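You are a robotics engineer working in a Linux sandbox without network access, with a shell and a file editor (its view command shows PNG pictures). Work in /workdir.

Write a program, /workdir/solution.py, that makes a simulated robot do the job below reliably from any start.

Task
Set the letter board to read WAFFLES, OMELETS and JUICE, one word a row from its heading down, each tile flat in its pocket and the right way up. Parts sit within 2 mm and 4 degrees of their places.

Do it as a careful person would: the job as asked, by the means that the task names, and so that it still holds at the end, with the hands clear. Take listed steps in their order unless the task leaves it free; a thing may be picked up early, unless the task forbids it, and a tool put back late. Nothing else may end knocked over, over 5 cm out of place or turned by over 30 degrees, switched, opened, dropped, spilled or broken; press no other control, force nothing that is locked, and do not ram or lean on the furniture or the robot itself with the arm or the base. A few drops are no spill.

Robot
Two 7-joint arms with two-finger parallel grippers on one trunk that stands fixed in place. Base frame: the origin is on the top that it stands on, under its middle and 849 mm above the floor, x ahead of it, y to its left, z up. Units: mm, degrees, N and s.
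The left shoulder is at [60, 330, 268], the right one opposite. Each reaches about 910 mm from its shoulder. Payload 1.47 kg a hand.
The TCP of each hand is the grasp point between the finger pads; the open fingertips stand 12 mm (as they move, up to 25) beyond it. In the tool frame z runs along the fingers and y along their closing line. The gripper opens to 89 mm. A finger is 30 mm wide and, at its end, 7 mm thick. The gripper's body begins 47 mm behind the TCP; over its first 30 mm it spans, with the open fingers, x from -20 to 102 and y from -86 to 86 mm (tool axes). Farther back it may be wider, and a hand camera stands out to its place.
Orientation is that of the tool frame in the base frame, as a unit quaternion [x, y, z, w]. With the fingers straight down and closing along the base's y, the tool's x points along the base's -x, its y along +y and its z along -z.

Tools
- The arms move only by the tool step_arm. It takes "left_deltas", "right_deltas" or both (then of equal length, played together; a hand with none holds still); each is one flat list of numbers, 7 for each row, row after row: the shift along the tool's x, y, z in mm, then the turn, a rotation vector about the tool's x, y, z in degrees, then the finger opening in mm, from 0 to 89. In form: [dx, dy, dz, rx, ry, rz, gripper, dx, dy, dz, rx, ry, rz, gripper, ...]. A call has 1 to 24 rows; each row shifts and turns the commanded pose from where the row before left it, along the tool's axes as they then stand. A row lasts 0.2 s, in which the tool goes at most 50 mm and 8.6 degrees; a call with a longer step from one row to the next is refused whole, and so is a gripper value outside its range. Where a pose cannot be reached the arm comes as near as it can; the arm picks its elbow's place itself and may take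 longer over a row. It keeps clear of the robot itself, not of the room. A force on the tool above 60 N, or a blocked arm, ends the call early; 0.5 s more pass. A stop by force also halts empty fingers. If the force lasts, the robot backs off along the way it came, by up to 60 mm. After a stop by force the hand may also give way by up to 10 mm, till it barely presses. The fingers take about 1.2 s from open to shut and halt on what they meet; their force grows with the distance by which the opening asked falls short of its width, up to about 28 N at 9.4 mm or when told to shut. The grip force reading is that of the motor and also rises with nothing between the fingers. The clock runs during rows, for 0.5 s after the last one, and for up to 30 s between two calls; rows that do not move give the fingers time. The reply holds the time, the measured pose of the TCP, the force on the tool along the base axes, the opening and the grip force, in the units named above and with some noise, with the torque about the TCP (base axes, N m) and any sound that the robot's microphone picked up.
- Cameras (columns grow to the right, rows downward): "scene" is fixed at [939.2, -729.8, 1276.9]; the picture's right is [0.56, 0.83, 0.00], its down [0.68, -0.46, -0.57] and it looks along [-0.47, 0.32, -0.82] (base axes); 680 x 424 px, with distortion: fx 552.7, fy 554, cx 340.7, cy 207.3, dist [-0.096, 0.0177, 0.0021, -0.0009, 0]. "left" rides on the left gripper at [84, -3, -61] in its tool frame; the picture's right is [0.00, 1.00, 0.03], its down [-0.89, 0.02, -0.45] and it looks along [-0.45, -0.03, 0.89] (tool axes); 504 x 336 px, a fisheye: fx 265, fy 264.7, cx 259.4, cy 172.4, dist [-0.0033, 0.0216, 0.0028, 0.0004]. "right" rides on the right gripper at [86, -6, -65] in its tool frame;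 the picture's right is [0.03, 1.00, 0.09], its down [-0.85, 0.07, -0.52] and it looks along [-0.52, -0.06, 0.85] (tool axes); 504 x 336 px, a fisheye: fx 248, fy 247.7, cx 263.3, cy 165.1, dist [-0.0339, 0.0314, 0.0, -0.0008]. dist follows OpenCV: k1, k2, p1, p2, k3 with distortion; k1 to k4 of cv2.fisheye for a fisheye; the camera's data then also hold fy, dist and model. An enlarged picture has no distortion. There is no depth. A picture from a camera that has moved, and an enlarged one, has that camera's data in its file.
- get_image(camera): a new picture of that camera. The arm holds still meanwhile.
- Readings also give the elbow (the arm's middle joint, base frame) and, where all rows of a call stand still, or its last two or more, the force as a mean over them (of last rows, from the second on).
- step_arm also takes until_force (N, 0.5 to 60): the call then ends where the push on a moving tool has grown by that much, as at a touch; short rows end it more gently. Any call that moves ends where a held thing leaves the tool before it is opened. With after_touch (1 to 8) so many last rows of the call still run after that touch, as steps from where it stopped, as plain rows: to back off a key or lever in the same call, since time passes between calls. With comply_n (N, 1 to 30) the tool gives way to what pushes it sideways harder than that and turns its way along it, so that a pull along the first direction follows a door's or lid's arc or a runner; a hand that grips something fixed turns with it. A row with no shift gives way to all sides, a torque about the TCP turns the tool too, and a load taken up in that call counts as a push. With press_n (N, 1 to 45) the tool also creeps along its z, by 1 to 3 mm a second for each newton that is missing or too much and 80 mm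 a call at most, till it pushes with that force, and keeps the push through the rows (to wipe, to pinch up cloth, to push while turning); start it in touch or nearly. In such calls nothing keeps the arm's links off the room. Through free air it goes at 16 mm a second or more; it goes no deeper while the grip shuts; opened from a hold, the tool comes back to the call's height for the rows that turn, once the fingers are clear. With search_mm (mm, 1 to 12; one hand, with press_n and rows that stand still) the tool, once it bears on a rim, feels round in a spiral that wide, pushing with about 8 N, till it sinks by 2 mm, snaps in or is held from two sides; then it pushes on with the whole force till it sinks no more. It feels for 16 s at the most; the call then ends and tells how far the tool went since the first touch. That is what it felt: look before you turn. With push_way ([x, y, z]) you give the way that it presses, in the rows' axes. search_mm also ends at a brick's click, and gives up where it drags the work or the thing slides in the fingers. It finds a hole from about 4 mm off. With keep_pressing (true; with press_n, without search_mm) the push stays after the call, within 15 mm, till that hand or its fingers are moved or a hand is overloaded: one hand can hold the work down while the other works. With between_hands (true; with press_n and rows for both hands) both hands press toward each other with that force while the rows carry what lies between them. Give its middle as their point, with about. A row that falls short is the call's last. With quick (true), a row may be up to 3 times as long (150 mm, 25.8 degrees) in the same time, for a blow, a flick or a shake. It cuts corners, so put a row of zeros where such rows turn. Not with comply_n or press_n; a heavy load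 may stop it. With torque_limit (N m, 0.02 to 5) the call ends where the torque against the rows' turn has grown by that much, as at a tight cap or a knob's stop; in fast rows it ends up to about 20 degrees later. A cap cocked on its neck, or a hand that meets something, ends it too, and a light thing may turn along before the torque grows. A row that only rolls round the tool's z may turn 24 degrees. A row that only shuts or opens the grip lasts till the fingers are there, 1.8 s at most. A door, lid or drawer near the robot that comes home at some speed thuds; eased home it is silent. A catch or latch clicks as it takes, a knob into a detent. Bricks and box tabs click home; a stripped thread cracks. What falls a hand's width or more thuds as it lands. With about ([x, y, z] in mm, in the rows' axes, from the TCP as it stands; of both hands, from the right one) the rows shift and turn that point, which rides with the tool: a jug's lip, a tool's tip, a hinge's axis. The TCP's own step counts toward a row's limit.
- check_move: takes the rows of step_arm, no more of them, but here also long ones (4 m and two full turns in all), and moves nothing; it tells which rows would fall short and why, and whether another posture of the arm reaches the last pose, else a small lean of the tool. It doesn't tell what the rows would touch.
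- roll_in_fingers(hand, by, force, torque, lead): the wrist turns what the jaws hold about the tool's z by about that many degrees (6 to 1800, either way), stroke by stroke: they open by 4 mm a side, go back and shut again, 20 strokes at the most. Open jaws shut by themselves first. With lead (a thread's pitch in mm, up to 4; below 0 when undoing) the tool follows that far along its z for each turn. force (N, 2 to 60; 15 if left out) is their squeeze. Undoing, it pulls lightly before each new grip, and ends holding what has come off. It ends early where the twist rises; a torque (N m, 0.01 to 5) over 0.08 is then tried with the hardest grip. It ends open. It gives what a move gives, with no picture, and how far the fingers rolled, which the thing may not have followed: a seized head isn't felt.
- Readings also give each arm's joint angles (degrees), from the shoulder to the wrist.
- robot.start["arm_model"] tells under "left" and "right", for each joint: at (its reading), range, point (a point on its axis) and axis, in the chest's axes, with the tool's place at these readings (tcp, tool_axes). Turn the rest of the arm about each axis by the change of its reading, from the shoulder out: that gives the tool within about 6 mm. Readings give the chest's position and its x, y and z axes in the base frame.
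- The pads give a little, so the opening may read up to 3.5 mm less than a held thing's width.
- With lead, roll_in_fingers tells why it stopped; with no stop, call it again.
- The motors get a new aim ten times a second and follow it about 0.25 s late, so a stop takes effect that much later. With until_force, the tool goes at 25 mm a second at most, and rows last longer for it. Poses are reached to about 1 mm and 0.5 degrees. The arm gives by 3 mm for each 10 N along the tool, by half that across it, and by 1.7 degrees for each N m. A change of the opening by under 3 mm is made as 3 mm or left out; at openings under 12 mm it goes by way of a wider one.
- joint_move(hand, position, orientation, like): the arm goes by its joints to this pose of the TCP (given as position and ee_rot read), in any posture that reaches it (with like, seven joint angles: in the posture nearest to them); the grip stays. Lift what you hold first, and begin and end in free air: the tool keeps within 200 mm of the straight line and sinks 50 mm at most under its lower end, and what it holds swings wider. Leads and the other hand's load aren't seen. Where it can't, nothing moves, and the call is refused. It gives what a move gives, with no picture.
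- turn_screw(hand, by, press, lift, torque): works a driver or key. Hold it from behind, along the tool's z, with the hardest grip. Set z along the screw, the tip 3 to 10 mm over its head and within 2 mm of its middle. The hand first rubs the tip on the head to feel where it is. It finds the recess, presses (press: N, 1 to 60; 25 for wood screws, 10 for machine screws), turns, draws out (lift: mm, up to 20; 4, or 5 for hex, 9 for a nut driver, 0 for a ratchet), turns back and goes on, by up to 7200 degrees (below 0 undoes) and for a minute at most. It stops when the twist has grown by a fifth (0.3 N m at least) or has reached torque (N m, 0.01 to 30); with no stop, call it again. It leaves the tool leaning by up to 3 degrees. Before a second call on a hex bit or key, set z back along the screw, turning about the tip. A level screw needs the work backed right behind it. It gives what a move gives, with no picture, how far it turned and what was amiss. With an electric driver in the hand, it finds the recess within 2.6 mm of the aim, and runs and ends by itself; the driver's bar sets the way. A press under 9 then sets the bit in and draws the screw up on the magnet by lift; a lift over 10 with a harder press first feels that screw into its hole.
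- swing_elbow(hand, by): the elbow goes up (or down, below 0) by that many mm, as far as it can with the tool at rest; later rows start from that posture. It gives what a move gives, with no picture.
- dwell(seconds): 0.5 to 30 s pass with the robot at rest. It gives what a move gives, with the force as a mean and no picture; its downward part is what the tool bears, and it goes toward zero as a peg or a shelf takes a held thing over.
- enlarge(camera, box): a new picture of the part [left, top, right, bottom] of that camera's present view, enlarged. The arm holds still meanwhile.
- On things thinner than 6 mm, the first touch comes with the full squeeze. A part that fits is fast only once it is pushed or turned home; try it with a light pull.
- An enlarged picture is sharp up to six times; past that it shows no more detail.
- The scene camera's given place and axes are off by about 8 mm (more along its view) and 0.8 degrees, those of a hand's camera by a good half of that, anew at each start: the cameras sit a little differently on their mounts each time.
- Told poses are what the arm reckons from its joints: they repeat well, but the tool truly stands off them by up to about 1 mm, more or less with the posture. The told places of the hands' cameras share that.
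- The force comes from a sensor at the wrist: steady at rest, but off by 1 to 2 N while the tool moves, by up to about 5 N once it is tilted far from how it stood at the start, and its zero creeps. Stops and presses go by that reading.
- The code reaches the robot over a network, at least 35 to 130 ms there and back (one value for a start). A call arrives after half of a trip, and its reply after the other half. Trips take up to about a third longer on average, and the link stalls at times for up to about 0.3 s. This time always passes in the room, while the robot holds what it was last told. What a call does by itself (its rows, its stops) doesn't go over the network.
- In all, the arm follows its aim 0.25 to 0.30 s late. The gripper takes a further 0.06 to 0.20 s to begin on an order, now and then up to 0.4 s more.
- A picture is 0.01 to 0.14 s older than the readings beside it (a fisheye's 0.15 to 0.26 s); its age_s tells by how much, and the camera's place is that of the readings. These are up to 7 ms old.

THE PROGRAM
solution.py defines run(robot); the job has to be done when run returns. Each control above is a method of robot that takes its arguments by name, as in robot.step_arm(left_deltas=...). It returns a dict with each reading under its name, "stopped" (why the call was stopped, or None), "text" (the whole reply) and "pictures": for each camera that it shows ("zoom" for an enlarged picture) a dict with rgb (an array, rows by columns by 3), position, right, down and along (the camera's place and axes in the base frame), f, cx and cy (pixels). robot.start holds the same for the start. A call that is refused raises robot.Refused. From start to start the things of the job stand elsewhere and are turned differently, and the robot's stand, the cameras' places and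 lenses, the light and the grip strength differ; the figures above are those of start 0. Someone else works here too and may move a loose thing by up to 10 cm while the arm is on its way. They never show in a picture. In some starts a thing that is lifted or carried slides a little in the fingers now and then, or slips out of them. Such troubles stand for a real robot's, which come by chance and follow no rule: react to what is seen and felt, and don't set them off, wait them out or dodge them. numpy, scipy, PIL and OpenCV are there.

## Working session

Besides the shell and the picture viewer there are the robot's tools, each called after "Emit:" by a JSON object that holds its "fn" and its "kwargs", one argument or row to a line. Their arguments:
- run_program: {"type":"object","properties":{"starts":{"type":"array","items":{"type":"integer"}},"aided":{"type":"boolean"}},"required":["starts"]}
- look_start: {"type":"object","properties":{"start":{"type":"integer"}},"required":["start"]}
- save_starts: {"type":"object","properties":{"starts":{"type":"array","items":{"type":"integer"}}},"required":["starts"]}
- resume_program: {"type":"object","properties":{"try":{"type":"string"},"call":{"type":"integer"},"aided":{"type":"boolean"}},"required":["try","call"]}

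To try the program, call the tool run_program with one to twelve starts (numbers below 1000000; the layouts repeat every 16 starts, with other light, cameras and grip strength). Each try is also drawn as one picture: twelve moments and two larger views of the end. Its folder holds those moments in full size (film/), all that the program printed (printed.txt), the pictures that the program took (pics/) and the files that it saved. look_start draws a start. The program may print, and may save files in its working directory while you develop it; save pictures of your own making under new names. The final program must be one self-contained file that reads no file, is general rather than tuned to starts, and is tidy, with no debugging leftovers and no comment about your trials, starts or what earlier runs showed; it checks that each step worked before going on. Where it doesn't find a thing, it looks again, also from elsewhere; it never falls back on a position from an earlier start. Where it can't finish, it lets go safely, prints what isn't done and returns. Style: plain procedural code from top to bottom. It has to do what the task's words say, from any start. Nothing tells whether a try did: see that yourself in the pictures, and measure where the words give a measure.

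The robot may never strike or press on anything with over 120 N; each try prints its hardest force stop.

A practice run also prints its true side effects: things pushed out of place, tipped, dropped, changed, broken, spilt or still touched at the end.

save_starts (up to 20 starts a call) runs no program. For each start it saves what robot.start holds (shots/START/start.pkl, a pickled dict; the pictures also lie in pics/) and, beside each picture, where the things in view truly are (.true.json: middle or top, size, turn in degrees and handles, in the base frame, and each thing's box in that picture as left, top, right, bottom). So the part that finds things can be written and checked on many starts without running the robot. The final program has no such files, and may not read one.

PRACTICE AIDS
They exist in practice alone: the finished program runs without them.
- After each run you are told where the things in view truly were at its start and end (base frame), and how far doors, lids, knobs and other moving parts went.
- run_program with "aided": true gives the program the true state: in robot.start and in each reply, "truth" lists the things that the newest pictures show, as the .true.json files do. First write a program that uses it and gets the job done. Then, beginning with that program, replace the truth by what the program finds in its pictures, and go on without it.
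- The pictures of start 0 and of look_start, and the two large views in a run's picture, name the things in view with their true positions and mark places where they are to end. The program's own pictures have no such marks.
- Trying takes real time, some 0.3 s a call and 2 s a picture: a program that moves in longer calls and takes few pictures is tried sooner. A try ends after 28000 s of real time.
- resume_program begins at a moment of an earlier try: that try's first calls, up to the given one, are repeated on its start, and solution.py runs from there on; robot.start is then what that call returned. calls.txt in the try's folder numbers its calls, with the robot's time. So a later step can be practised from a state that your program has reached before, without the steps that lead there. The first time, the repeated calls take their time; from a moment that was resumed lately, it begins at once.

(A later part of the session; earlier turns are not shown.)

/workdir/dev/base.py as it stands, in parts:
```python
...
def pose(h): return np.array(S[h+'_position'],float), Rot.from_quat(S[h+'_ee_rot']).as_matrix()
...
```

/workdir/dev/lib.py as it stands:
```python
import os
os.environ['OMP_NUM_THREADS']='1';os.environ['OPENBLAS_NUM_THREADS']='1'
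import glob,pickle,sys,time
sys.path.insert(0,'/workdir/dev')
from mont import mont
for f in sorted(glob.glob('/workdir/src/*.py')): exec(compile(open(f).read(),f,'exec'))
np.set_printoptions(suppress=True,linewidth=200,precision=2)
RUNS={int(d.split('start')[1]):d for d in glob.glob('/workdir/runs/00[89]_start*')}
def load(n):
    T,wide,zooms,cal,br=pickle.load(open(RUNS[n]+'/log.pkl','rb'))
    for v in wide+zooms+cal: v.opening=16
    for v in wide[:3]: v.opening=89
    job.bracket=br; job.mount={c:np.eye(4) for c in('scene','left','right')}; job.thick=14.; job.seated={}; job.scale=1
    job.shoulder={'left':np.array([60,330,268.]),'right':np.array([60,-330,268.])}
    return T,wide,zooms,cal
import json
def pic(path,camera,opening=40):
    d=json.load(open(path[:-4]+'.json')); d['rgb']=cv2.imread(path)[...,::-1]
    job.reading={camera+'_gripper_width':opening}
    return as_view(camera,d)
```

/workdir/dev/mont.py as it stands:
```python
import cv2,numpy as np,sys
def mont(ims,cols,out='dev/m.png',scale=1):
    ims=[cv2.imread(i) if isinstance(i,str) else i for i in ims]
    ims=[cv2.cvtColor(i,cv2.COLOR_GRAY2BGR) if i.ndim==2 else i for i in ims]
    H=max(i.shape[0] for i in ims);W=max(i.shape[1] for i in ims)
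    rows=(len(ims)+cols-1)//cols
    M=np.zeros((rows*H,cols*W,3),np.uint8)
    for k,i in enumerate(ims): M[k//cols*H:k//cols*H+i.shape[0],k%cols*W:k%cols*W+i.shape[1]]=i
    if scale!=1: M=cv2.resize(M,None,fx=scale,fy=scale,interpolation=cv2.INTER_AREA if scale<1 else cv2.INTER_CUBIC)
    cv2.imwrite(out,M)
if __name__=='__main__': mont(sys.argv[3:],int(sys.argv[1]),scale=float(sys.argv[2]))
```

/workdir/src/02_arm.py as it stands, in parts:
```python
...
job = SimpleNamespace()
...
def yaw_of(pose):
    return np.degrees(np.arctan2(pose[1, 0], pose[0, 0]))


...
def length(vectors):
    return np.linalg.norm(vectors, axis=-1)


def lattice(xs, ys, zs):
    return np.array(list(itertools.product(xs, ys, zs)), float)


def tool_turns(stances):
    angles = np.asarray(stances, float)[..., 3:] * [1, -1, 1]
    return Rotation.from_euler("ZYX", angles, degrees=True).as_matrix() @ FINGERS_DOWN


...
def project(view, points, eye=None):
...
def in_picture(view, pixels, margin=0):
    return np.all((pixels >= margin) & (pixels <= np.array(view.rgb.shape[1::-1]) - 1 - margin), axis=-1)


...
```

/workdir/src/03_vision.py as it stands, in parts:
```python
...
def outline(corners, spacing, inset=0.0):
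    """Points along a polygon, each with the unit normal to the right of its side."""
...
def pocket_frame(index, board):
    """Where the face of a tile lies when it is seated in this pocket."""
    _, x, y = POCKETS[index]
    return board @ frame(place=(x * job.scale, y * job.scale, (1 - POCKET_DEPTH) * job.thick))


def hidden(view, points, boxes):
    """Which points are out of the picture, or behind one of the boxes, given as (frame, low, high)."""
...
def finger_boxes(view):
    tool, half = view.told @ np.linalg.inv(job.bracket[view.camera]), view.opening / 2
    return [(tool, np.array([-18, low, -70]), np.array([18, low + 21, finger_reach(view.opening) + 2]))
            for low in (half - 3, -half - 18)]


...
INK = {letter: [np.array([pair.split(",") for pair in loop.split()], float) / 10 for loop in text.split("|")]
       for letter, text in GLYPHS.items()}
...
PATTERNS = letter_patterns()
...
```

```bash
cd /workdir; cat > dev/t8.py <<'EOF'
import pickle,glob,re,collections,numpy as np
O=sum([pickle.load(open(f,'rb')) for f in glob.glob('runs/016_*/log.pkl')],[])
HARD=[('left',46.6,-92.8,-104),('right',64.4,88.8,109),('left',62.7,-73.2,-138),('left',-15.3,-95.9,23),('left',94,35,-17),('right',41.4,94.2,-120),('left',57.4,-87.3,-155),('right',47.6,-91.9,-40),('pole',94.5,-19.5,25),('pole',6.5,-81.3,91),('right',52.8,105,57),('left',125,1,63)]
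print(collections.Counter(re.sub(r'[\d.]+|left|right|, ','',o[6])[:200] for o in O).most_common(14))
for i,H in enumerate(HARD):
    print(i,H,round(np.hypot(H[1],H[2])))
    for hand in ('left','right'):
        line=''
        for turn in (0,180,90,270,38.7,-38.7,141.3,-141.3):
            psi=(H[3]+turn-np.degrees(np.arctan2(H[2],H[1]))+180)%360-180
            ok=[f"{abs(o[3]):.0f}{'s' if o[4] else ''}" for o in O if o[:3]==(i,hand,turn) and 'short' not in o[6] and 'REF' not in o[6]]
            if ok: line+=f" [{turn} psi{psi:.0f}: {' '.join(ok)}]"
        print('   ',hand,line)
EOF
python dev/t8.py
```

```text
[('every row is in reach', 329), (" hand would fall short: row  (row : the arm would meet the robot's body; short by  mm and  degrees; no clear posture reaches the last pose from here)", 228), (" hand would fall short: row  (row : the arm would meet the robot's body; short by  mm and  degrees; another posture of the arm reaches the last pose)", 163), (' hand would fall short: row  (row : the arm would meet the other arm; short by  mm and  degrees; no clear posture reaches the last pose from here)', 142), (' hand would fall short: row  (row : joint  at its end ( is at the shoulder); short by  mm and  degrees; no clear posture reaches the last pose from here)', 102), (' hand would fall short: row  (row : the arm is stretched; short by  mm and  degrees; no clear posture reaches the last pose from here)', 101), (" hand would fall short: row  (row : the arm would meet the robot's body; short by  mm and  degrees; no clear posture reaches the last pose from here; it does with the tool turned by [] degrees about t", 70), (" hand would fall short: row  (row : the arm would meet the robot's body; short by  mm and  degrees; no clear posture reaches the last pose from here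; it does with the tool turned by [-] degrees about ", 48), (" hand would fall short: row  (row : the arm would meet the robot's body; short by  mm and  degrees; no clear posture reaches the last pose from here; it does with the tool turned by [--] degrees about", 46), (' hand would fall short: row  (row : the arm would meet the other arm; short by  mm and  degrees; no clear posture reaches the last pose from here; it does with the tool turned by [--] degrees about th', 43), (' hand would fall short: row  (row : the arm would meet the other arm; short by  mm and  degrees; no clear posture reaches the last pose from here; it does with the tool turned by [] degrees about the ', 36), (' hand would fall short: row  (row : the arm would meet the other arm; short by  mm and  degrees; no clear posture reaches the last pose from here; it does with the tool turned by [-] degrees about the', 36), (' hand would fall short: row  (row : joint  at its end ( is at the shoulder); short by  mm and  degrees; no clear posture reaches the last pose from here; it does with the tool turned by [-] degrees ab', 30), (' hand would fall short: row  (row : joint  at its end ( is at the shoulder); short by  mm and  degrees; no clear posture reaches the last pose from here; it does with the tool turned by [--] degrees a', 30)]
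0 ('left', 46.6, -92.8, -104) 104
    left  [0 psi-41: 30s] [180 psi139: 45s 60 60s] [270 psi-131: 60s] [38.7 psi-2: 30 30s] [-141.3 psi178: 45 45s 60 60s]
    right  [0 psi-41: 30s] [180 psi139: 30s 45s 60 60s] [270 psi-131: 60s] [38.7 psi-2: 30 30s] [-141.3 psi178: 45 45s 60 60s]
1 ('right', 64.4, 88.8, 109) 110
    left  [0 psi55: 30s] [180 psi-125: 30s 45s 60 60s] [90 psi145: 30s 45s 60 60s] [270 psi-35: 30s] [-38.7 psi16: 30 30s] [141.3 psi-164: 30s 45 45s 60 60s]
    right  [0 psi55: 30s] [180 psi-125: 30s 45s 60 60s] [90 psi145: 30s 45s 60 60s] [270 psi-35: 30s] [-38.7 psi16: 15s 30 30s] [141.3 psi-164: 30s 45 45s 60 60s]
2 ('left', 62.7, -73.2, -138) 96
    left  [90 psi1: 30s] [270 psi-179: 45s 60 60s]
    right  [90 psi1: 30s] [270 psi-179: 45s 60 60s]
3 ('left', -15.3, -95.9, 23) 97
    left 
    right  [90 psi-148: 45s 60 60s] [270 psi32: 15s]
4 ('left', 94, 35, -17) 100
    left  [38.7 psi1: 30s] [-141.3 psi-179: 45 45s 60 60s]
    right 
5 ('right', 41.4, 94.2, -120) 103
    left  [0 psi174: 45 45s 60 60s] [180 psi-6: 30 30s] [38.7 psi-148: 45 45s 60 60s] [-38.7 psi135: 60s]
    right  [0 psi174: 45 45s 60 60s] [180 psi-6: 30 30s] [38.7 psi-148: 45 45s 60 60s] [-38.7 psi135: 60s] [-141.3 psi32: 30s]
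6 ('left', 57.4, -87.3, -155) 104
    left  [90 psi-8: 30 30s] [270 psi172: 45 45s 60 60s] [-38.7 psi-137: 60s]
    right  [90 psi-8: 30 30s] [270 psi172: 45 45s 60 60s] [-38.7 psi-137: 60s]
7 ('right', 47.6, -91.9, -40) 103
    left 
    right  [0 psi23: 15s 30s] [180 psi-157: 45s 60 60s] [-38.7 psi-16: 15s 30 30s] [141.3 psi164: 45 45s 60 60s]
8 ('pole', 94.5, -19.5, 25) 96
    left  [0 psi37: 0 0s 15 15s 30 30s] [180 psi-143: 0 0s 15 15s 30 30s 45 45s 60 60s] [90 psi127: 0 0s 30 30s 45 45s 60 60s] [270 psi-53: 0 0s 15 15s 30 30s] [38.7 psi75: 15 15s 30 30s] [-38.7 psi-2: 0 0s 15 15s 30 30s] [141.3 psi178: 15 15s 30 30s 45 45s 60 60s] [-141.3 psi-105: 15 15s 30 30s 45 45s 60 60s]
    right  [0 psi37: 0 0s 15 15s 30 30s] [180 psi-143: 0 0s 15 15s 30 30s 45 45s 60 60s] [90 psi127: 0 0s 15 15s 30 30s 45 45s 60] [270 psi-53: 0 0s 15 15s 30 30s] [38.7 psi75: 0s 15 15s 30 30s] [-38.7 psi-2: 0 0s 15 15s 30 30s] [141.3 psi178: 15 15s 30 30s 45 45s 60 60s] [-141.3 psi-105: 15 15s 45 45s 60 60s]
9 ('pole', 6.5, -81.3, 91) 82
    left 
    right 
10 ('right', 52.8, 105, 57) 118
    left  [0 psi-6: 15s 30 30s] [180 psi174: 30 30s 45 45s 60 60s] [-38.7 psi-45: 30 30s] [141.3 psi135: 30 30s 45 45s 60 60s] [-141.3 psi-148: 30 30s 45 45s 60 60s]
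    right  [0 psi-6: 15 15s 30 30s] [180 psi174: 30 30s 45 45s 60 60s] [38.7 psi32: 15s 30 30s] [-38.7 psi-45: 30 30s] [141.3 psi135: 15s 30 30s 45 45s 60 60s] [-141.3 psi-148: 30 30s 45 45s 60 60s]
11 ('left', 125, 1, 63) 125
    left  [0 psi63: 30 30s] [180 psi-117: 30 30s 45 45s 60 60s] [90 psi153: 30 30s 45 45s 60 60s] [270 psi-27: 15 15s 30 30s] [38.7 psi101: 45s 60 60s] [-38.7 psi24: 15 15s 30 30s] [141.3 psi-156: 30 30s 45 45s 60 60s]
    right  [90 psi153: 30 30s 45 45s 60 60s] [270 psi-27: 30 30s] [38.7 psi101: 45s 60 60s]
```

```bash
cd /workdir; cat > dev/t9.py <<'EOF'
import pickle,glob,re,collections,numpy as np,sys
O=sum([pickle.load(open(f,'rb')) for f in glob.glob('runs/016_*/log.pkl')],[])
for i,hand in ((9,'right'),(9,'left'),(3,'right'),(4,'left')):
  print(i,hand)
  for turn in (0,180,90,270,38.7,-38.7,141.3,-141.3):
    line=f'{turn}:'
    for o in O:
        if o[:3]==(i,hand,turn) and o[4]==8:
            m=re.search(r'short: row ([\d, ]+) \(row \d+: (.*?); short by ([\d.]+) mm and ([\d.]+) degrees; (.*)',o[6])
            if not m: line+=f' | {o[3]:.0f} OK'; continue
            rows=[int(x)-o[5] for x in m[1].split(',')]
            why='body' if 'body' in m[2] else 'arm' if 'other' in m[2] else m[2][:8]
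            line+=f" | {o[3]:.0f} {rows} {why} {m[3][:-2]} {'POST' if 'another' in m[5] else 'lean' if 'turned' in m[5] else ''}"
    print(line)
EOF
python dev/t9.py; cd dev; cat > t10.py <<'EOF'
from lib import *
ims=[]
for n in (14,2,13):
    T,wide,zooms,cal=load(n); job.board,job.scale,job.mount,job.tiles=pickle.load(open(f'state{n}.pkl','rb'))
    p=np.array([0,0,40.])
    V=[v for v in zooms if in_picture(v,project(v,p),80) and not hidden(v,p[None],finger_boxes(v))[0]]
    for v in V[:3]:
        im=v.rgb[...,::-1].copy()
        for z,r in ((0,55),(35,55),(100,30),(200,15)):
            a=np.linspace(0,6.3,40); cv2.polylines(im,[project(v,np.c_[r*np.cos(a),r*np.sin(a),a*0+z]).astype(np.int32)],0,(0,255,255))
        ims.append(im)
mont(ims[:6],3,'m.png',.7)
EOF
python t10.py
```

```text
9 right
0: | -0 [-3, -2, -1, 0] body 201 lean | -15 [-3, -2, -1, 0] body 202 lean | -30 [-3, -2, -1, 0] body 182 POST | -45 [-3, -2, -1, 0] body 181 lean | -60 [-4, -3, -2, -1, 0] body 20 lean
180: | 0 [-4, -3, -2, -1, 0] body 89 POST | 15 [-4, -3, -2, -1, 0] body 92 POST | 30 [-4, -3, -2, -1, 0] body 86 POST
90: | -0 [-4, -3, -2, -1, 0] body 22  | -15 [-4, -3, -2, -1, 0] body 65  | -30 [-4, -3, -2, -1, 0] body 62  | -45 [-4, -3, -2, -1, 0] body 58  | -60 [-4, -3, -2, -1, 0] body 51 
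270: | 0 [-3, -2, -1, 0] body 185  | 15 [-3, -2, -1, 0] body 186  | 30 [-3, -2, -1, 0] body 186 
38.7: | -0 [-4, -3, -2, -1, 0] body 21 POST | -15 [-4, -3, -2, -1, 0] body 14 POST | -30 [-4, -3, -2, -1, 0] body 9 POST | -45 [-4, -3, -2, -1, 0] body 9 POST | -60 [-4, -3, -2, -1, 0] body 8 lean
-38.7: | -0 [-3, -2, -1, 0] body 207 POST | -15 [-3, -2, -1, 0] body 184 POST | -30 [-3, -2, -1, 0] body 183 POST | -45 [-3, -2, -1, 0] body 182 POST | -60 [-3, -2, -1, 0] body 206 POST
141.3: | 0 [-4, -3, -2, -1, 0] body 68 POST | 15 [-4, -3, -2, -1, 0] body 62 POST | 30 [-4, -3, -2, -1, 0] body 62 POST
-141.3: | 0 [-3, -2, -1, 0] body 201 POST | 15 [-3, -2, -1, 0] body 202 POST | 30 [-3, -2, -1, 0] body 202 POST
9 left
0: | -0 [-3, -2, -1, 0] arm 53 lean | -15 [-3, -2, -1, 0] arm 82 lean | -30 [-3, -2, -1, 0] arm 94 POST | -45 [-3, -2, -1, 0] arm 111 lean | -60 [-3, -2, -1, 0] arm 120 lean
180: | 0 [-3, -2, -1, 0] arm 114 POST | 15 [-3, -2, -1, 0] arm 122 POST | 30 [-3, -2, -1, 0] arm 139 POST
90: | -0 [-3, -2, -1, 0] arm 45  | -15 [-3, -2, -1, 0] arm 50  | -30 [-3, -2, -1, 0] arm 52  | -45 [-3, -2, -1, 0] arm 53  | -60 [-3, -2, -1, 0] arm 50 
270: | 0 [-3, -2, -1, 0] arm 45  | 15 [-3, -2, -1, 0] body 60  | 30 [-3, -2, -1, 0] arm 57 
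38.7: | -0 [-3, -2, -1] arm 44 POST | -15 [-3, -2, -1] arm 63 POST | -30 [-3, -2, -1, 0] arm 73 lean | -45 [-3, -2, -1, 0] arm 77 lean | -60 [-3, -2, -1, 0] arm 87 lean
-38.7: | -0 [-3, -2, -1, 0] arm 38 POST | -15 [-3, -2, -1] arm 58 POST | -30 [-3, -2, -1, 0] arm 75 POST | -45 [-3, -2, -1, 0] arm 104 POST | -60 [-3, -2, -1] arm 144 POST
141.3: | 0 [-3, -2, -1, 0] arm 100 POST | 15 [-3, -2, -1] arm 125 POST | 30 [-3, -2, -1, 0] arm 134 POST
-141.3: | 0 [-3, -2, -1, 0] body 79 POST | 15 [-3, -2, -1, 0] arm 79 POST | 30 [-3, -2, -1, 0] arm 87 lean
3 right
0: | -0 [-1, 0] arm 54  | -15 [-1, 0] body 20  | -30 [-3, -2, -1, 0] body 87  | -45 [-3, -2, -1, 0] body 156  | -60 [-3, -2, -1, 0] body 170 POST
180: | 0 [-1, 0] arm 54  | 15 [-1, 0] arm 20  | 30 [-3, -2, -1, 0] body 65 
90: | -0 [-1, 0] arm 54  | -15 [-1, 0] body 38 lean | -30 [-2, -1, 0] body 19 lean | -45 OK | -60 OK
270: | 0 [-1, 0] arm 52 lean | 15 OK | 30 [-2, -1, 0] body 13 POST
38.7: | -0 [-3, -2, -1, 0] arm 32  | -15 [-3, -2, -1, 0] arm 20 lean | -30 [-2, -1, 0] body 162 lean | -45 [-3, -2, -1, 0] body 60 POST | -60 [-3, -2, -1, 0] body 79 lean
-38.7: | 0 [-1, 0] arm 59  | 15 [-1, 0] arm 53  | 30 [-1, 0] body 24 
141.3: | -0 [-1, 0] body 59  | -15 [-1, 0] arm 54  | -30 [-1, 0] body 24  | -45 [-1, 0] body 22  | -60 [-1, 0] body 11 
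-141.3: | 0 [-1, 0] arm 52 lean | 15 [-3, -2, -1, 0] body 106 POST | 30 [-3, -2, -1, 0] body 144 POST
4 left
0: | 0 [-1, 0] joint 2, 61  | 15 [-1, 0] body 12  | 30 [-1, 0] body 13 
180: | -0 [-1, 0] joint 4, 80  | -15 [-1, 0] joint 4  33  | -30 [-1, 0] body 27  | -45 [-1, 0] body 13 POST | -60 [-1, 0] body 7 POST
90: | 0 [-1, 0] joint 4  68  | 15 [-1, 0] body 17  | 30 [-1, 0] body 17 
270: | -0 [-1, 0] joint 4  68  | -15 [-1, 0] body 17  | -30 [-1, 0] body 17  | -45 [-1, 0] body 16  | -60 [-1, 0] body 10 POST
38.7: | 0 [-1, 0] joint 2, 59 lean | 15 [0] body 9 POST | 30 OK
-38.7: | 0 [-1, 0] joint 4  70  | 15 [-1, 0] body 34  | 30 [-1, 0] body 28 
141.3: | -0 [-1, 0] joint 4  70  | -15 [-1, 0] joint 4, 34  | -30 [-1, 0] body 35  | -45 [-1, 0] body 22  | -60 [-1, 0] body 21 
-141.3: | -0 [-1, 0] body 75  | -15 [-1, 0] body 47 lean | -30 [-1, 0] body 15 lean | -45 OK | -60 OK
```

View /workdir/dev/m.png

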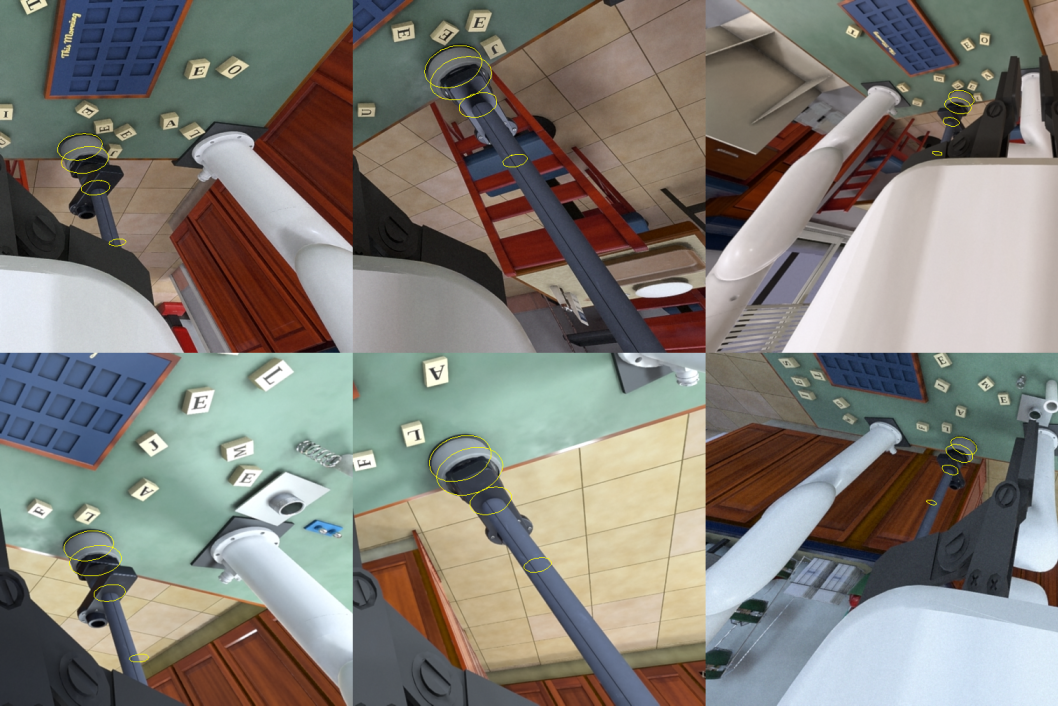

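```bash
cd /workdir/dev; cat > t10.py <<'EOF'
from lib import *
for n in sorted(RUNS,key=lambda n:n%16):
    job.board,job.scale,job.mount,job.tiles=pickle.load(open(f'state{n}.pkl','rb')); job.thick=14
    P=np.array([pocket_frame(i,job.board)[:2,3] for i in range(19)]); Q=np.array([t.pose[:2,3] for t in job.tiles])
    print(n,job.board[:2,3].round(),round(yaw_of(job.board)),[(int(length(P-c).min()),int(length(job.board[:2,3]-c)),int(length(P-c).max())) for c in ((60,330),(60,-330))], 'tile max',int(np.minimum(length(Q-(60,330)),length(Q-(60,-330))).max()),int(length(Q-job.board[:2,3]).max()))
EOF
python t10.py; cd ..; ls runs/012_start19/film runs/012_start19/pics | head -60; python - <<'EOF'
import cv2,glob
print({cv2.imread(f).shape for f in glob.glob('/workdir/runs/012_start19/pics/*.png')})
EOF
cat runs/012_start19/printed.txt | cut -c1-200 | head -70
```

```text
0 [ 337. -108.] 91 [(388, 517, 637), (254, 355, 465)] tile max 586 405
1 [368. -51.] 99 [(338, 489, 629), (310, 415, 542)] tile max 606 513
2 [379. 217.] -102 [(259, 338, 420), (503, 633, 773)] tile max 523 446
19 [399.   1.] 90 [(353, 472, 590), (353, 473, 591)] tile max 628 434
4 [381.  47.] 92 [(298, 428, 560), (354, 495, 628)] tile max 603 549
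5 [278. -20.] 83 [(297, 412, 518), (254, 378, 493)] tile max 595 491
6 [367. -32.] 89 [(351, 474, 589), (310, 428, 542)] tile max 608 473
7 [367.   6.] -86 [(339, 446, 567), (348, 455, 571)] tile max 528 474
24 [369.  31.] -98 [(312, 429, 554), (353, 475, 618)] tile max 569 469
9 [328. -18.] 91 [(317, 439, 552), (294, 411, 521)] tile max 545 463
10 [315. 397.] -78 [(197, 264, 327), (667, 770, 889)] tile max 503 357
27 [346.  30.] 96 [(285, 414, 533), (340, 460, 577)] tile max 550 425
12 [368.  22.] 95 [(312, 435, 550), (351, 467, 582)] tile max 584 444
13 [336. -31.] -94 [(347, 455, 575), (299, 406, 528)] tile max 479 452
14 [339.  68.] 10 [(287, 383, 489), (378, 485, 604)] tile max 746 404
15 [333.  -6.] 91 [(294, 433, 561), (290, 424, 550)] tile max 564 479
runs/012_start19/film:
00_0s.png
01_12s.png
02_25s.png
03_31s.png
04_45s.png
05_55s.png
06_66s.png
07_78s.png
08_90s.png
09_96s.png
10_109s.png
11_121s.png

runs/012_start19/pics:
000_left.json
000_left.png
000_right.json
000_right.png
000_scene.json
000_scene.png
009_zoom.json
009_zoom.png
012_zoom.json
012_zoom.png
014_zoom.json
014_zoom.png
017_zoom.json
017_zoom.png
019_zoom.json
019_zoom.png
022_zoom.json
022_zoom.png
032_zoom.json
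032_zoom.png
037_zoom.json
037_zoom.png
039_zoom.json
039_zoom.png
042_zoom.json
042_zoom.png
044_zoom.json
044_zoom.png
052_zoom.json
052_zoom.png
056_zoom.json
056_zoom.png
059_zoom.json
059_zoom.png
061_zoom.json
061_zoom.png
063_zoom.json
063_zoom.png
071_zoom.json
071_zoom.png
075_zoom.json
075_zoom.png
078_zoom.json
078_zoom.png
080_zoom.json
{(424, 680, 3), (336, 504, 3), (504, 504, 3)}
{'name': 'letter board', 'centre': [399.0, 1.0, 6.0], 'size': [346.0, 236.0, 20.0], 'yaw': 90.0, 'tilt': 0, 'foot_top_z': [-4.0, 16.0]} {'name': 'letter tile', 'centre': [526.0, -408.0, 4.0], 'size': 
feel [ 476.24 -133.64   12.78] True [ 0.  -0.2  0. ] 14.729642857142856 15.9
panel 14.729642857142856 12.780857353975799 6
[ 1.65 -1.51 -2.07] 1.01713227683322
feel [561.63   0.66  -0.53] True [ 0.  -0.9  0.1] -4.3703571428571415 15.9
thick 16.71246365378878
depth 12
--- 0 W 0.9914054144019128 [ 0.31 -0.38  0.88] 0.2862171059028796
None width 40.7 40.6852910733288 23.7 [0.3 0.  0. ] [-0.81  0.28  0.25 -0.22  0.1  -0.24]
shut 53.5 [-2.29 -0.25 -1.15] [0.25 1.49 0.14] 40.7 23.7
up 54.5 [-2.34 -0.08 -1.21] [0.08 1.02 0.01] 40.7 24.6
away 56.2 [-1.99 -0.35 -1.14] [0.28 0.88 0.02] 40.7 24.2
back 58.1 [-2.28 -0.11 -1.53] [ 0.22  0.85 -0.07] 40.7 24.7
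depth 8
--- 5 E 0.9913285654421743 [-0.53  0.68  1.1 ] 0.1383079193615364
None width 40.7 40.6852910733288 25.5 [ 0.  -0.3  0. ] [ 0.43 -0.28 -0.15  0.12 -0.08 -0.08]
shut 70.7 [0.31 0.1  1.41] [0.44 0.07 0.02] 40.7 25.5
up LOST 40.7
away LOST 40.7
back 75.4 [-0.62 -0.05  0.7 ] [ 0.98  0.09 -0.85] 40.7 25.4
depth 12
--- 7 O 0.994040291210743 [-0.19 -0.49  0.85] 0.40933739263387325
None width 40.7 40.6852910733288 24.8 [ 0.6 -0.5  0.4] [-0.41 -0.21 -0.35  0.12  0.07 -0.14]
shut LOST 40.7
up LOST 40.7
away LOST 40.7
back LOST 40.7
depth 8
--- 8 M 0.991052825740449 [ 0.49 -0.67  1.34] 0.42517969462253763
None width 40.7 40.6852910733288 25.4 [ 0.2 -0.4  0.3] [ 0.41 -0.03 -0.35  0.03 -0.11 -0.23]
shut 107.4 [-1.4  -0.01  0.09] [-0.12  0.67  0.52] 40.7 25.4
up 108.7 [-1.93 -0.   -0.53] [0.09 0.86 0.15] 40.7 24.9
away 110.4 [-2.14 -0.02 -0.26] [-0.07  0.8   0.17] 40.7 25.7
back 112.1 [-2.15  0.   -0.38] [0.07 0.67 0.09] 40.7 24.6
depth 6
Traceback (most recent call last):
  File "solution.py", line 721, in run
    v=close_up(hand,corners(pose,(90,90))); tl=min(read_tiles(v,pose[2,3]),key=lambda u:length(u.pose[:3,3]-pose[:3,3]))
                                               ~~~^^^^^^^^^^^^^^^^^^^^^^^^^^^^^^^^^^^^^^^^^^^^^^^^^^^^^^^^^^^^^^^^^^^^^^
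ValueError: min() iterable argument is empty
```

```bash
cd /workdir; ls runs/013_start19/pics/*.png | wc -l; python dev/mont.py 4 0.9 $(ls runs/013_start19/pics/*zoom.png | sed -n '7,9p;12,15p;18p'); ls -la dev/m.png; grep -v "^  " runs/013_start19/printed.txt | cut -c1-190 | head -64
```

```text
45
-rw-r--r-- 1 agent agent 1849617 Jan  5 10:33 dev/m.png
[346.0, 236.0, 20.0] [-4.0, 16.0] [33.0, 41.0, 16.0] [-4.0, 12.0]
feel [ 476.24 -133.54   13.36] True [ 0.1 -0.5  0.3] 14.729642857142856 15.9
panel 14.729642857142856 13.360349147596978 6
[ 1.7  -1.38 -1.87] 1.0165525802155917
feel [561.55   0.7   -0.52] True [ 0.4 -0.4  0.1] -4.3703571428571415 15.9
thick 16.7125738801576
feel [ 526.   -408.     12.34] True [ 0.5 -0.4 -0.1] 11.913214285714286 8.1
feel [415.17   0.61  14.73] True [ 0.3 -0.6  0.6] 8.613214285714289 8.1
--- 0 W 0.9874489120298041 [ 1.53 -0.54  0.43] 0.09363942719904869
None width 40.7 40.66210320862367 24.4 [ 0.2 -0.3  0. ] [-0.13  0.34  0.24 -0.   -0.09  0.08]
held 0.9465872583575634 [ 0.07 -0.14  0.12] [-0.   -0.34 -0.12] board 0.89 233 [0.07 0.22 0.12] -0.03058379804906508 0.027353048306643424
held 0.945319605862946 [ 0.33 -0.22  0.04] [ 0.02 -0.34 -0.11] board 0.87 244 [-0.09  0.38 -0.07] -0.0080352054687296 0.03953234377036494
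insert (0, 0) stopped in row 7 (right hand): the force on the tool changed by as much as was asked; the commanded pose now lies on the row's line, as far along as the tool got [ 0.56 -0.04  
open [ 0.4 -0.4 -0.2] [ 0.56  0.06  0.53 -0.46  0.3   0.41]
seated 0.9878595667664568 [-0.02 -0.35  0.7 ] [ 0.01 -0.07 -0.35] board 0.9767441860465116 [ 0.18 -0.42  0.28] 73.9675714969635
--- 5 E 0.9868325186657624 [-0.2   0.4   1.08] 0.019309570208022094
None width 40.7 40.66210320862367 24.7 [ 0.  -0.4 -0.2] [ 0.4   0.4   0.74  0.15 -0.25 -0.24]
held 0.9595842056323935 [-0.02  0.09  0.24] [ 0.24 -0.27  0.13] board 0.82 445 [-0.17  0.59  0.14] -0.021298924995164725 0.06034645590846907
held 0.9595322510997257 [-0.01 -0.15 -0.04] [ 0.15 -0.25  0.21] board 0.83 470 [-0.12  0.57 -0.09] -0.00486528753125981 0.06832039397872708
insert (0, 0) stopped in row 8 (right hand): the force on the tool changed by as much as was asked; the commanded pose now lies on the row's line, as far along as the tool got [ 0.67 -0.3   
open [ 0.1 -0.4  0. ] [ 0.67 -0.3   0.27 -0.3   0.14 -0.06]
seated 0.9874903229938393 [ 0.02 -0.5   0.56] [ 0.03 -0.15 -0.38] board 0.8618421052631579 [ 0.02 -0.18  0.14] 96.30485653877258
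--- 7 O 0.9903342209480621 [0.29 0.04 0.78] 0.06269375929365169
None width 40.7 40.66210320862367 25.7 [ 0.2 -0.5  0. ] [ 0.71  0.56  1.14  0.02 -0.07 -0.22]
held 0.9718995810311281 [ 0.8  -0.11 -0.94] [  -0.75    0.19 -179.45] board 0.86 356 [ 0.42 -0.08  0.51] 0.0007976260944815294 0.04100525337358753
held 0.9609147948987964 [ 0.68  0.51 -0.56] [ -0.24   0.61 179.22] board 0.88 282 [0.32 0.35 0.49] 0.011399357364382467 0.13237186935624246
insert (1.0, 0) stopped in row 4 (right hand): the force on the tool changed by as much as was asked; the commanded pose now lies on the row's line, as far along as the tool got [ 1.18  0.87
time: 146.4
left_position: [387.7, 559.6, 410.0]
left_ee_rot: [0.954, 0.301, 0.001, 0.001]
left_ft_force: [-0.2, -0.1, -0.1]
left_mean force: [-0.14, -0.07, 0.05]
left_ft_torque: [0.01, -0.05, 0.0]
left_gripper_width: 88.8
left_grip_force: 0.0
left_joint angles: [-36.3, -13.1, 1.0, 100.7, 0.4, 92.3, -0.3]
left_elbow: [48.1, 320.1, 565.0]
right_position: [414.3, -135.7, 41.6]
right_ee_rot: [0.706, 
search None [-0.62 -3.13  0.37 -0.66 -0.22  0.65] [-8.8 -0.4  6.1] 146.4
open [ 0.1 -0.6 -0.6] [-0.72 -3.23  0.37 -0.66 -0.22  0.65]
seated 0.990908202374407 [ 0.22 -0.44  0.53] [   0.19    0.   -179.6 ] board 0.9508196721311475 [-1.56 -3.52 -0.01] 149.5461232662201
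--- 8 M 0.9864835560607577 [ 0.35 -0.48  1.02] 0.06263652032607132
None width 40.7 40.66210320862367 25.4 [ 0.1 -0.7  0.1] [ 1.55 -0.12 -0.96 -0.24  0.07 -0.09]
held 0.9447493954457689 [-0.25 -0.25  2.1 ] [0.04 0.15 0.21] board 0.87 343 [-1.29 -2.79  0.58] -0.25841389213428556 0.08315615079319659
held 0.9453770743548331 [-0.32  0.09  2.17] [-0.01  0.09  0.2 ] board 0.86 338 [-1.39 -3.05  0.61] -0.24076936356419765 0.07275510396339398
insert (0, 1.0) stopped in row 6 (right hand): the force on the tool changed by as much as was asked; the commanded pose now lies on the row's line, as far along as the tool got [-0.62  0.78
open [ 0.  -0.6  0. ] [-1.52  0.78  0.67  0.08  0.06 -0.24]
seated 0.9855503112893526 [0.68 0.48 0.52] [-0.08 -0.11  0.02] board 0.9397590361445783 [ 0.1   0.05 -0.01] 178.33640146255493
--- 10 L 0.9903969057777087 [0.51 0.3  1.37] 0.06270336081304725
None width 40.7 40.66210320862367 25.6 [0.6 0.3 1.7] [-0.01  0.2   0.04 -0.1  -0.16  0.02]
held 0.9491922081612287 [ 0.78 -0.15  1.34] [-0.07 -0.09  0.23] board 0.81 349 [-0.91 -2.8   0.49] -0.25619936826450385 0.050912573782047055
held 0.9495395327280552 [ 0.64 -0.09  1.  ] [-0.19 -0.06  0.21] board 0.83 360 [ 0.1 -3.1  0.6] -0.2871467365467879 0.03358265522659737
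insert (1.5, 1.5) stopped in row 4 (right hand): the force on the tool changed by as much as was asked; the commanded pose now lies on the row's line, as far along as the tool got [-2.33  2.
time: 206.1
left_position: [387.7, 559.6, 409.9]
left_ee_rot: [0.954, 0.301, 0.0, 0.002]
left_ft_force: [-0.1, -0.1, 0.2]
left_mean force: [-0.26, -0.08, 0.3]
left_ft_torque: [0.01, -0.03, 0.0]
left_gripper_width: 88.8
left_grip_force: 0.0
left_joint angles: [-36.3, -13.1, 1.0, 100.7, 0.4, 92.3, -0.3]
left_elbow: [48.1, 320.1, 565.0]
```

View /workdir/dev/m.png

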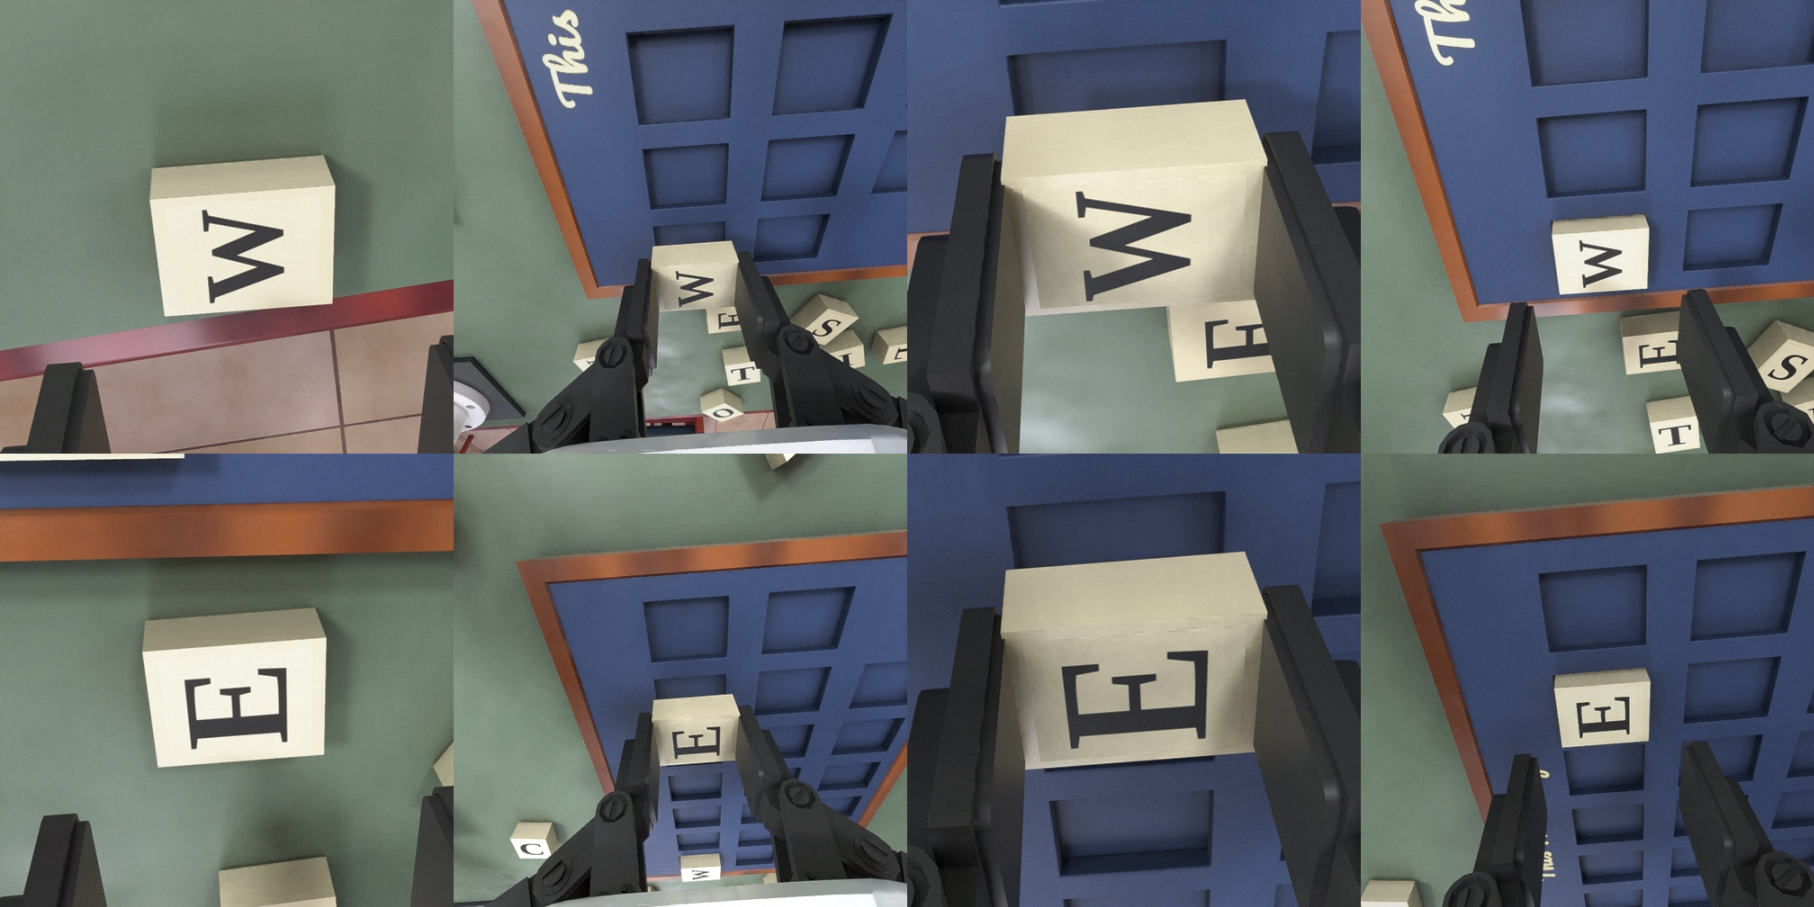

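```bash
cd /workdir; cat > dev/t11.py <<'EOF'
from lib import *
load(0)
O=sum([pickle.load(open(f,'rb')) for f in glob.glob('../runs/016_*/log.pkl')],[])
S=np.array([o[7] for o in O]); ok=np.array(['short' not in o[6] or 'another posture' in o[6] for o in O]); H=np.array([job.shoulder[o[1]] for o in O])
R=tool_turns(S)
back=S[:,:3]-247*R[:,:,2]-H; al=np.sum(back*R[:,:,2],1); span=np.hypot(al,np.sqrt(length(back)**2-al**2)-76)
for lo,hi in ((0,90),(90,100),(100,110),(110,120),(120,140),(140,200),(200,600),(600,630),(630,645),(645,660),(660,999)):
    m=(span>=lo)&(span<hi); print(lo,hi,m.sum(),ok[m].sum(),sum('short' not in o[6] for o,k in zip(O,m) if k))
m=(span>125)&(span<630); S,R,ok=S[m],R[m],ok[m]; I=np.array([o[0] for o in O])[m]
def box(x0,x1,y,z0,z1): return lattice(np.linspace(x0,x1,7),np.linspace(-y,y,7),np.linspace(z0,z1,4))
def gap(P,q):
    W=np.einsum('nij,pj->npi',R,P)+S[:,None,:3]
    g=[length(W[...,:2]-c)-np.interp(W[...,2],[0,3,20,28,150,200],[q[0],q[1],q[1],q[2],q[2],q[3]]) for c in ((60,330),(60,-330))]
    g.append(length(W[...,:2])-np.interp(W[...,2],[45,55,110,130],[q[4],q[5],q[5],q[6]]))
    return np.min(g,0).min(1)
def model(q):
    f=np.array([(x,s*(25+t),z) for x in(-15,0,15) for s in(-1,1) for z,ts in((22.5,(0,7)),(5,(0,10)),(-15,(0,q[7]))) for t in ts])
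    return np.vstack([f,box(-20,20,q[8],-47,-77),box(20,q[9],q[10],-47,-90),box(-q[11],0,q[12],-q[13],-105),box(-q[14],q[14],q[15],-77,-150),box(-q[16],q[16],q[16],-150,-290)])
def score(q):
    g=gap(model(q),q); return np.sum(np.log1p(np.exp(-np.clip((g-10)/2*np.where(ok,1,-1),-6,30)))),g
q=np.array([63,63,48,70,55,35,20,16,68,110,30,65,35,55,38,50,40.]); q0=q.copy()
best=score(q)[0]; print(best)
for step in (8,4,2,4,2):
    for i in range(len(q)):
        for d in (step,-step):
            while True:
                p=q.copy(); p[i]+=d; s=score(p)[0]+.002*np.sum((p-q0)**2)
                if s<best-.05: best,q=s,p
                else: break
g=score(q)[1]; print(best,q,((g>10)!=ok).sum(),len(g),[(i,int(((g>10)!=ok)[I==i].sum())) for i in range(12)])
for lo in range(-10,40,4): m=(g>=lo)&(g<lo+4); print(lo,m.sum(),ok[m].sum())
EOF
cd dev; python t11.py
```

```text
0 90 255 15 0
90 100 52 24 1
100 110 41 12 5
110 120 20 5 4
120 140 43 15 2
140 200 177 97 63
200 600 792 375 254
600 630 34 2 0
630 645 9 4 0
645 660 3 0 0
660 999 110 0 0
1083.9334698930293
162.55725074591462 [ 65.  57.  52. 102.  39.   7.  -2.  20.  86.  92.  12.  61.   9.  43.  42.  62.  26.] 52 1036 [(0, 4), (1, 6), (2, 6), (3, 7), (4, 4), (5, 3), (6, 4), (7, 5), (8, 1), (9, 9), (10, 2), (11, 1)]
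-10 11 0
-6 65 0
-2 53 0
2 78 6
6 91 21
10 84 68
14 78 74
18 79 79
22 73 73
26 39 39
30 37 36
34 35 35
38 10 10
```

```bash
cd /workdir/dev; cat > t12.py <<'EOF'
from lib import *
from scipy.spatial import cKDTree
for L in INK:
    P=np.concatenate([outline(l,.05)[:,:2] for l in INK[L]]); c=(P.min(0)+P.max(0))/2
    d=cKDTree(P).query(2*c-P)[0]
    print(L,c,PATTERNS[L].centre,P.min(0),P.max(0),round(d.mean(),2),round(d.max(),2))
EOF
python t12.py
```

```text
A [-0.05  0.15] [ 0.92 -1.13  0.  ] [-12.1 -11.1] [12.  11.4] 2.5 8.97
C [-0.6  0.1] [-2.68  0.15  0.  ] [-10.7 -11.2] [ 9.5 11.4] 1.42 6.1
E [-0.8   0.15] [-2.03  0.05  0.  ] [-11.2 -11.2] [ 9.6 11.5] 0.89 3.58
F [-0.7   0.15] [-2.2   1.25  0.  ] [-10.2 -11.2] [ 8.8 11.5] 1.24 6.9
I [-0.1   0.15] [-0.14  0.13  0.  ] [ -5.7 -11.2] [ 5.5 11.5] 0.06 0.1
J [0.2  0.15] [1.24 0.1  0.  ] [ -7.1 -11.2] [ 7.5 11.5] 1.3 4.25
L [-0.65  0.15] [-3.53 -1.34  0.  ] [-11.2 -11.2] [ 9.9 11.5] 2.48 9.35
M [-0.25  0.15] [0.28 0.32 0.  ] [-12.8  -9. ] [12.3  9.3] 0.77 3.79
O [-0.15  0.1 ] [-0.17  0.14  0.  ] [-11.6 -11.2] [11.3 11.4] 0.06 0.18
S [0.05 0.1 ] [-0.1   0.05  0.  ] [ -7.7 -11.2] [ 7.8 11.4] 0.48 1.99
T [-0.15  0.15] [-0.16  2.05  0.  ] [-11.2 -11.2] [10.9 11.5] 1.42 7.0
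U [-0.05  0.15] [-1.62  0.58  0.  ] [-11.5 -11.2] [11.4 11.5] 1.44 4.95
W [-0.2  0.2] [-0.61  0.82  0.  ] [-12.9  -8.6] [12.5  9. ] 1.65 6.78
```

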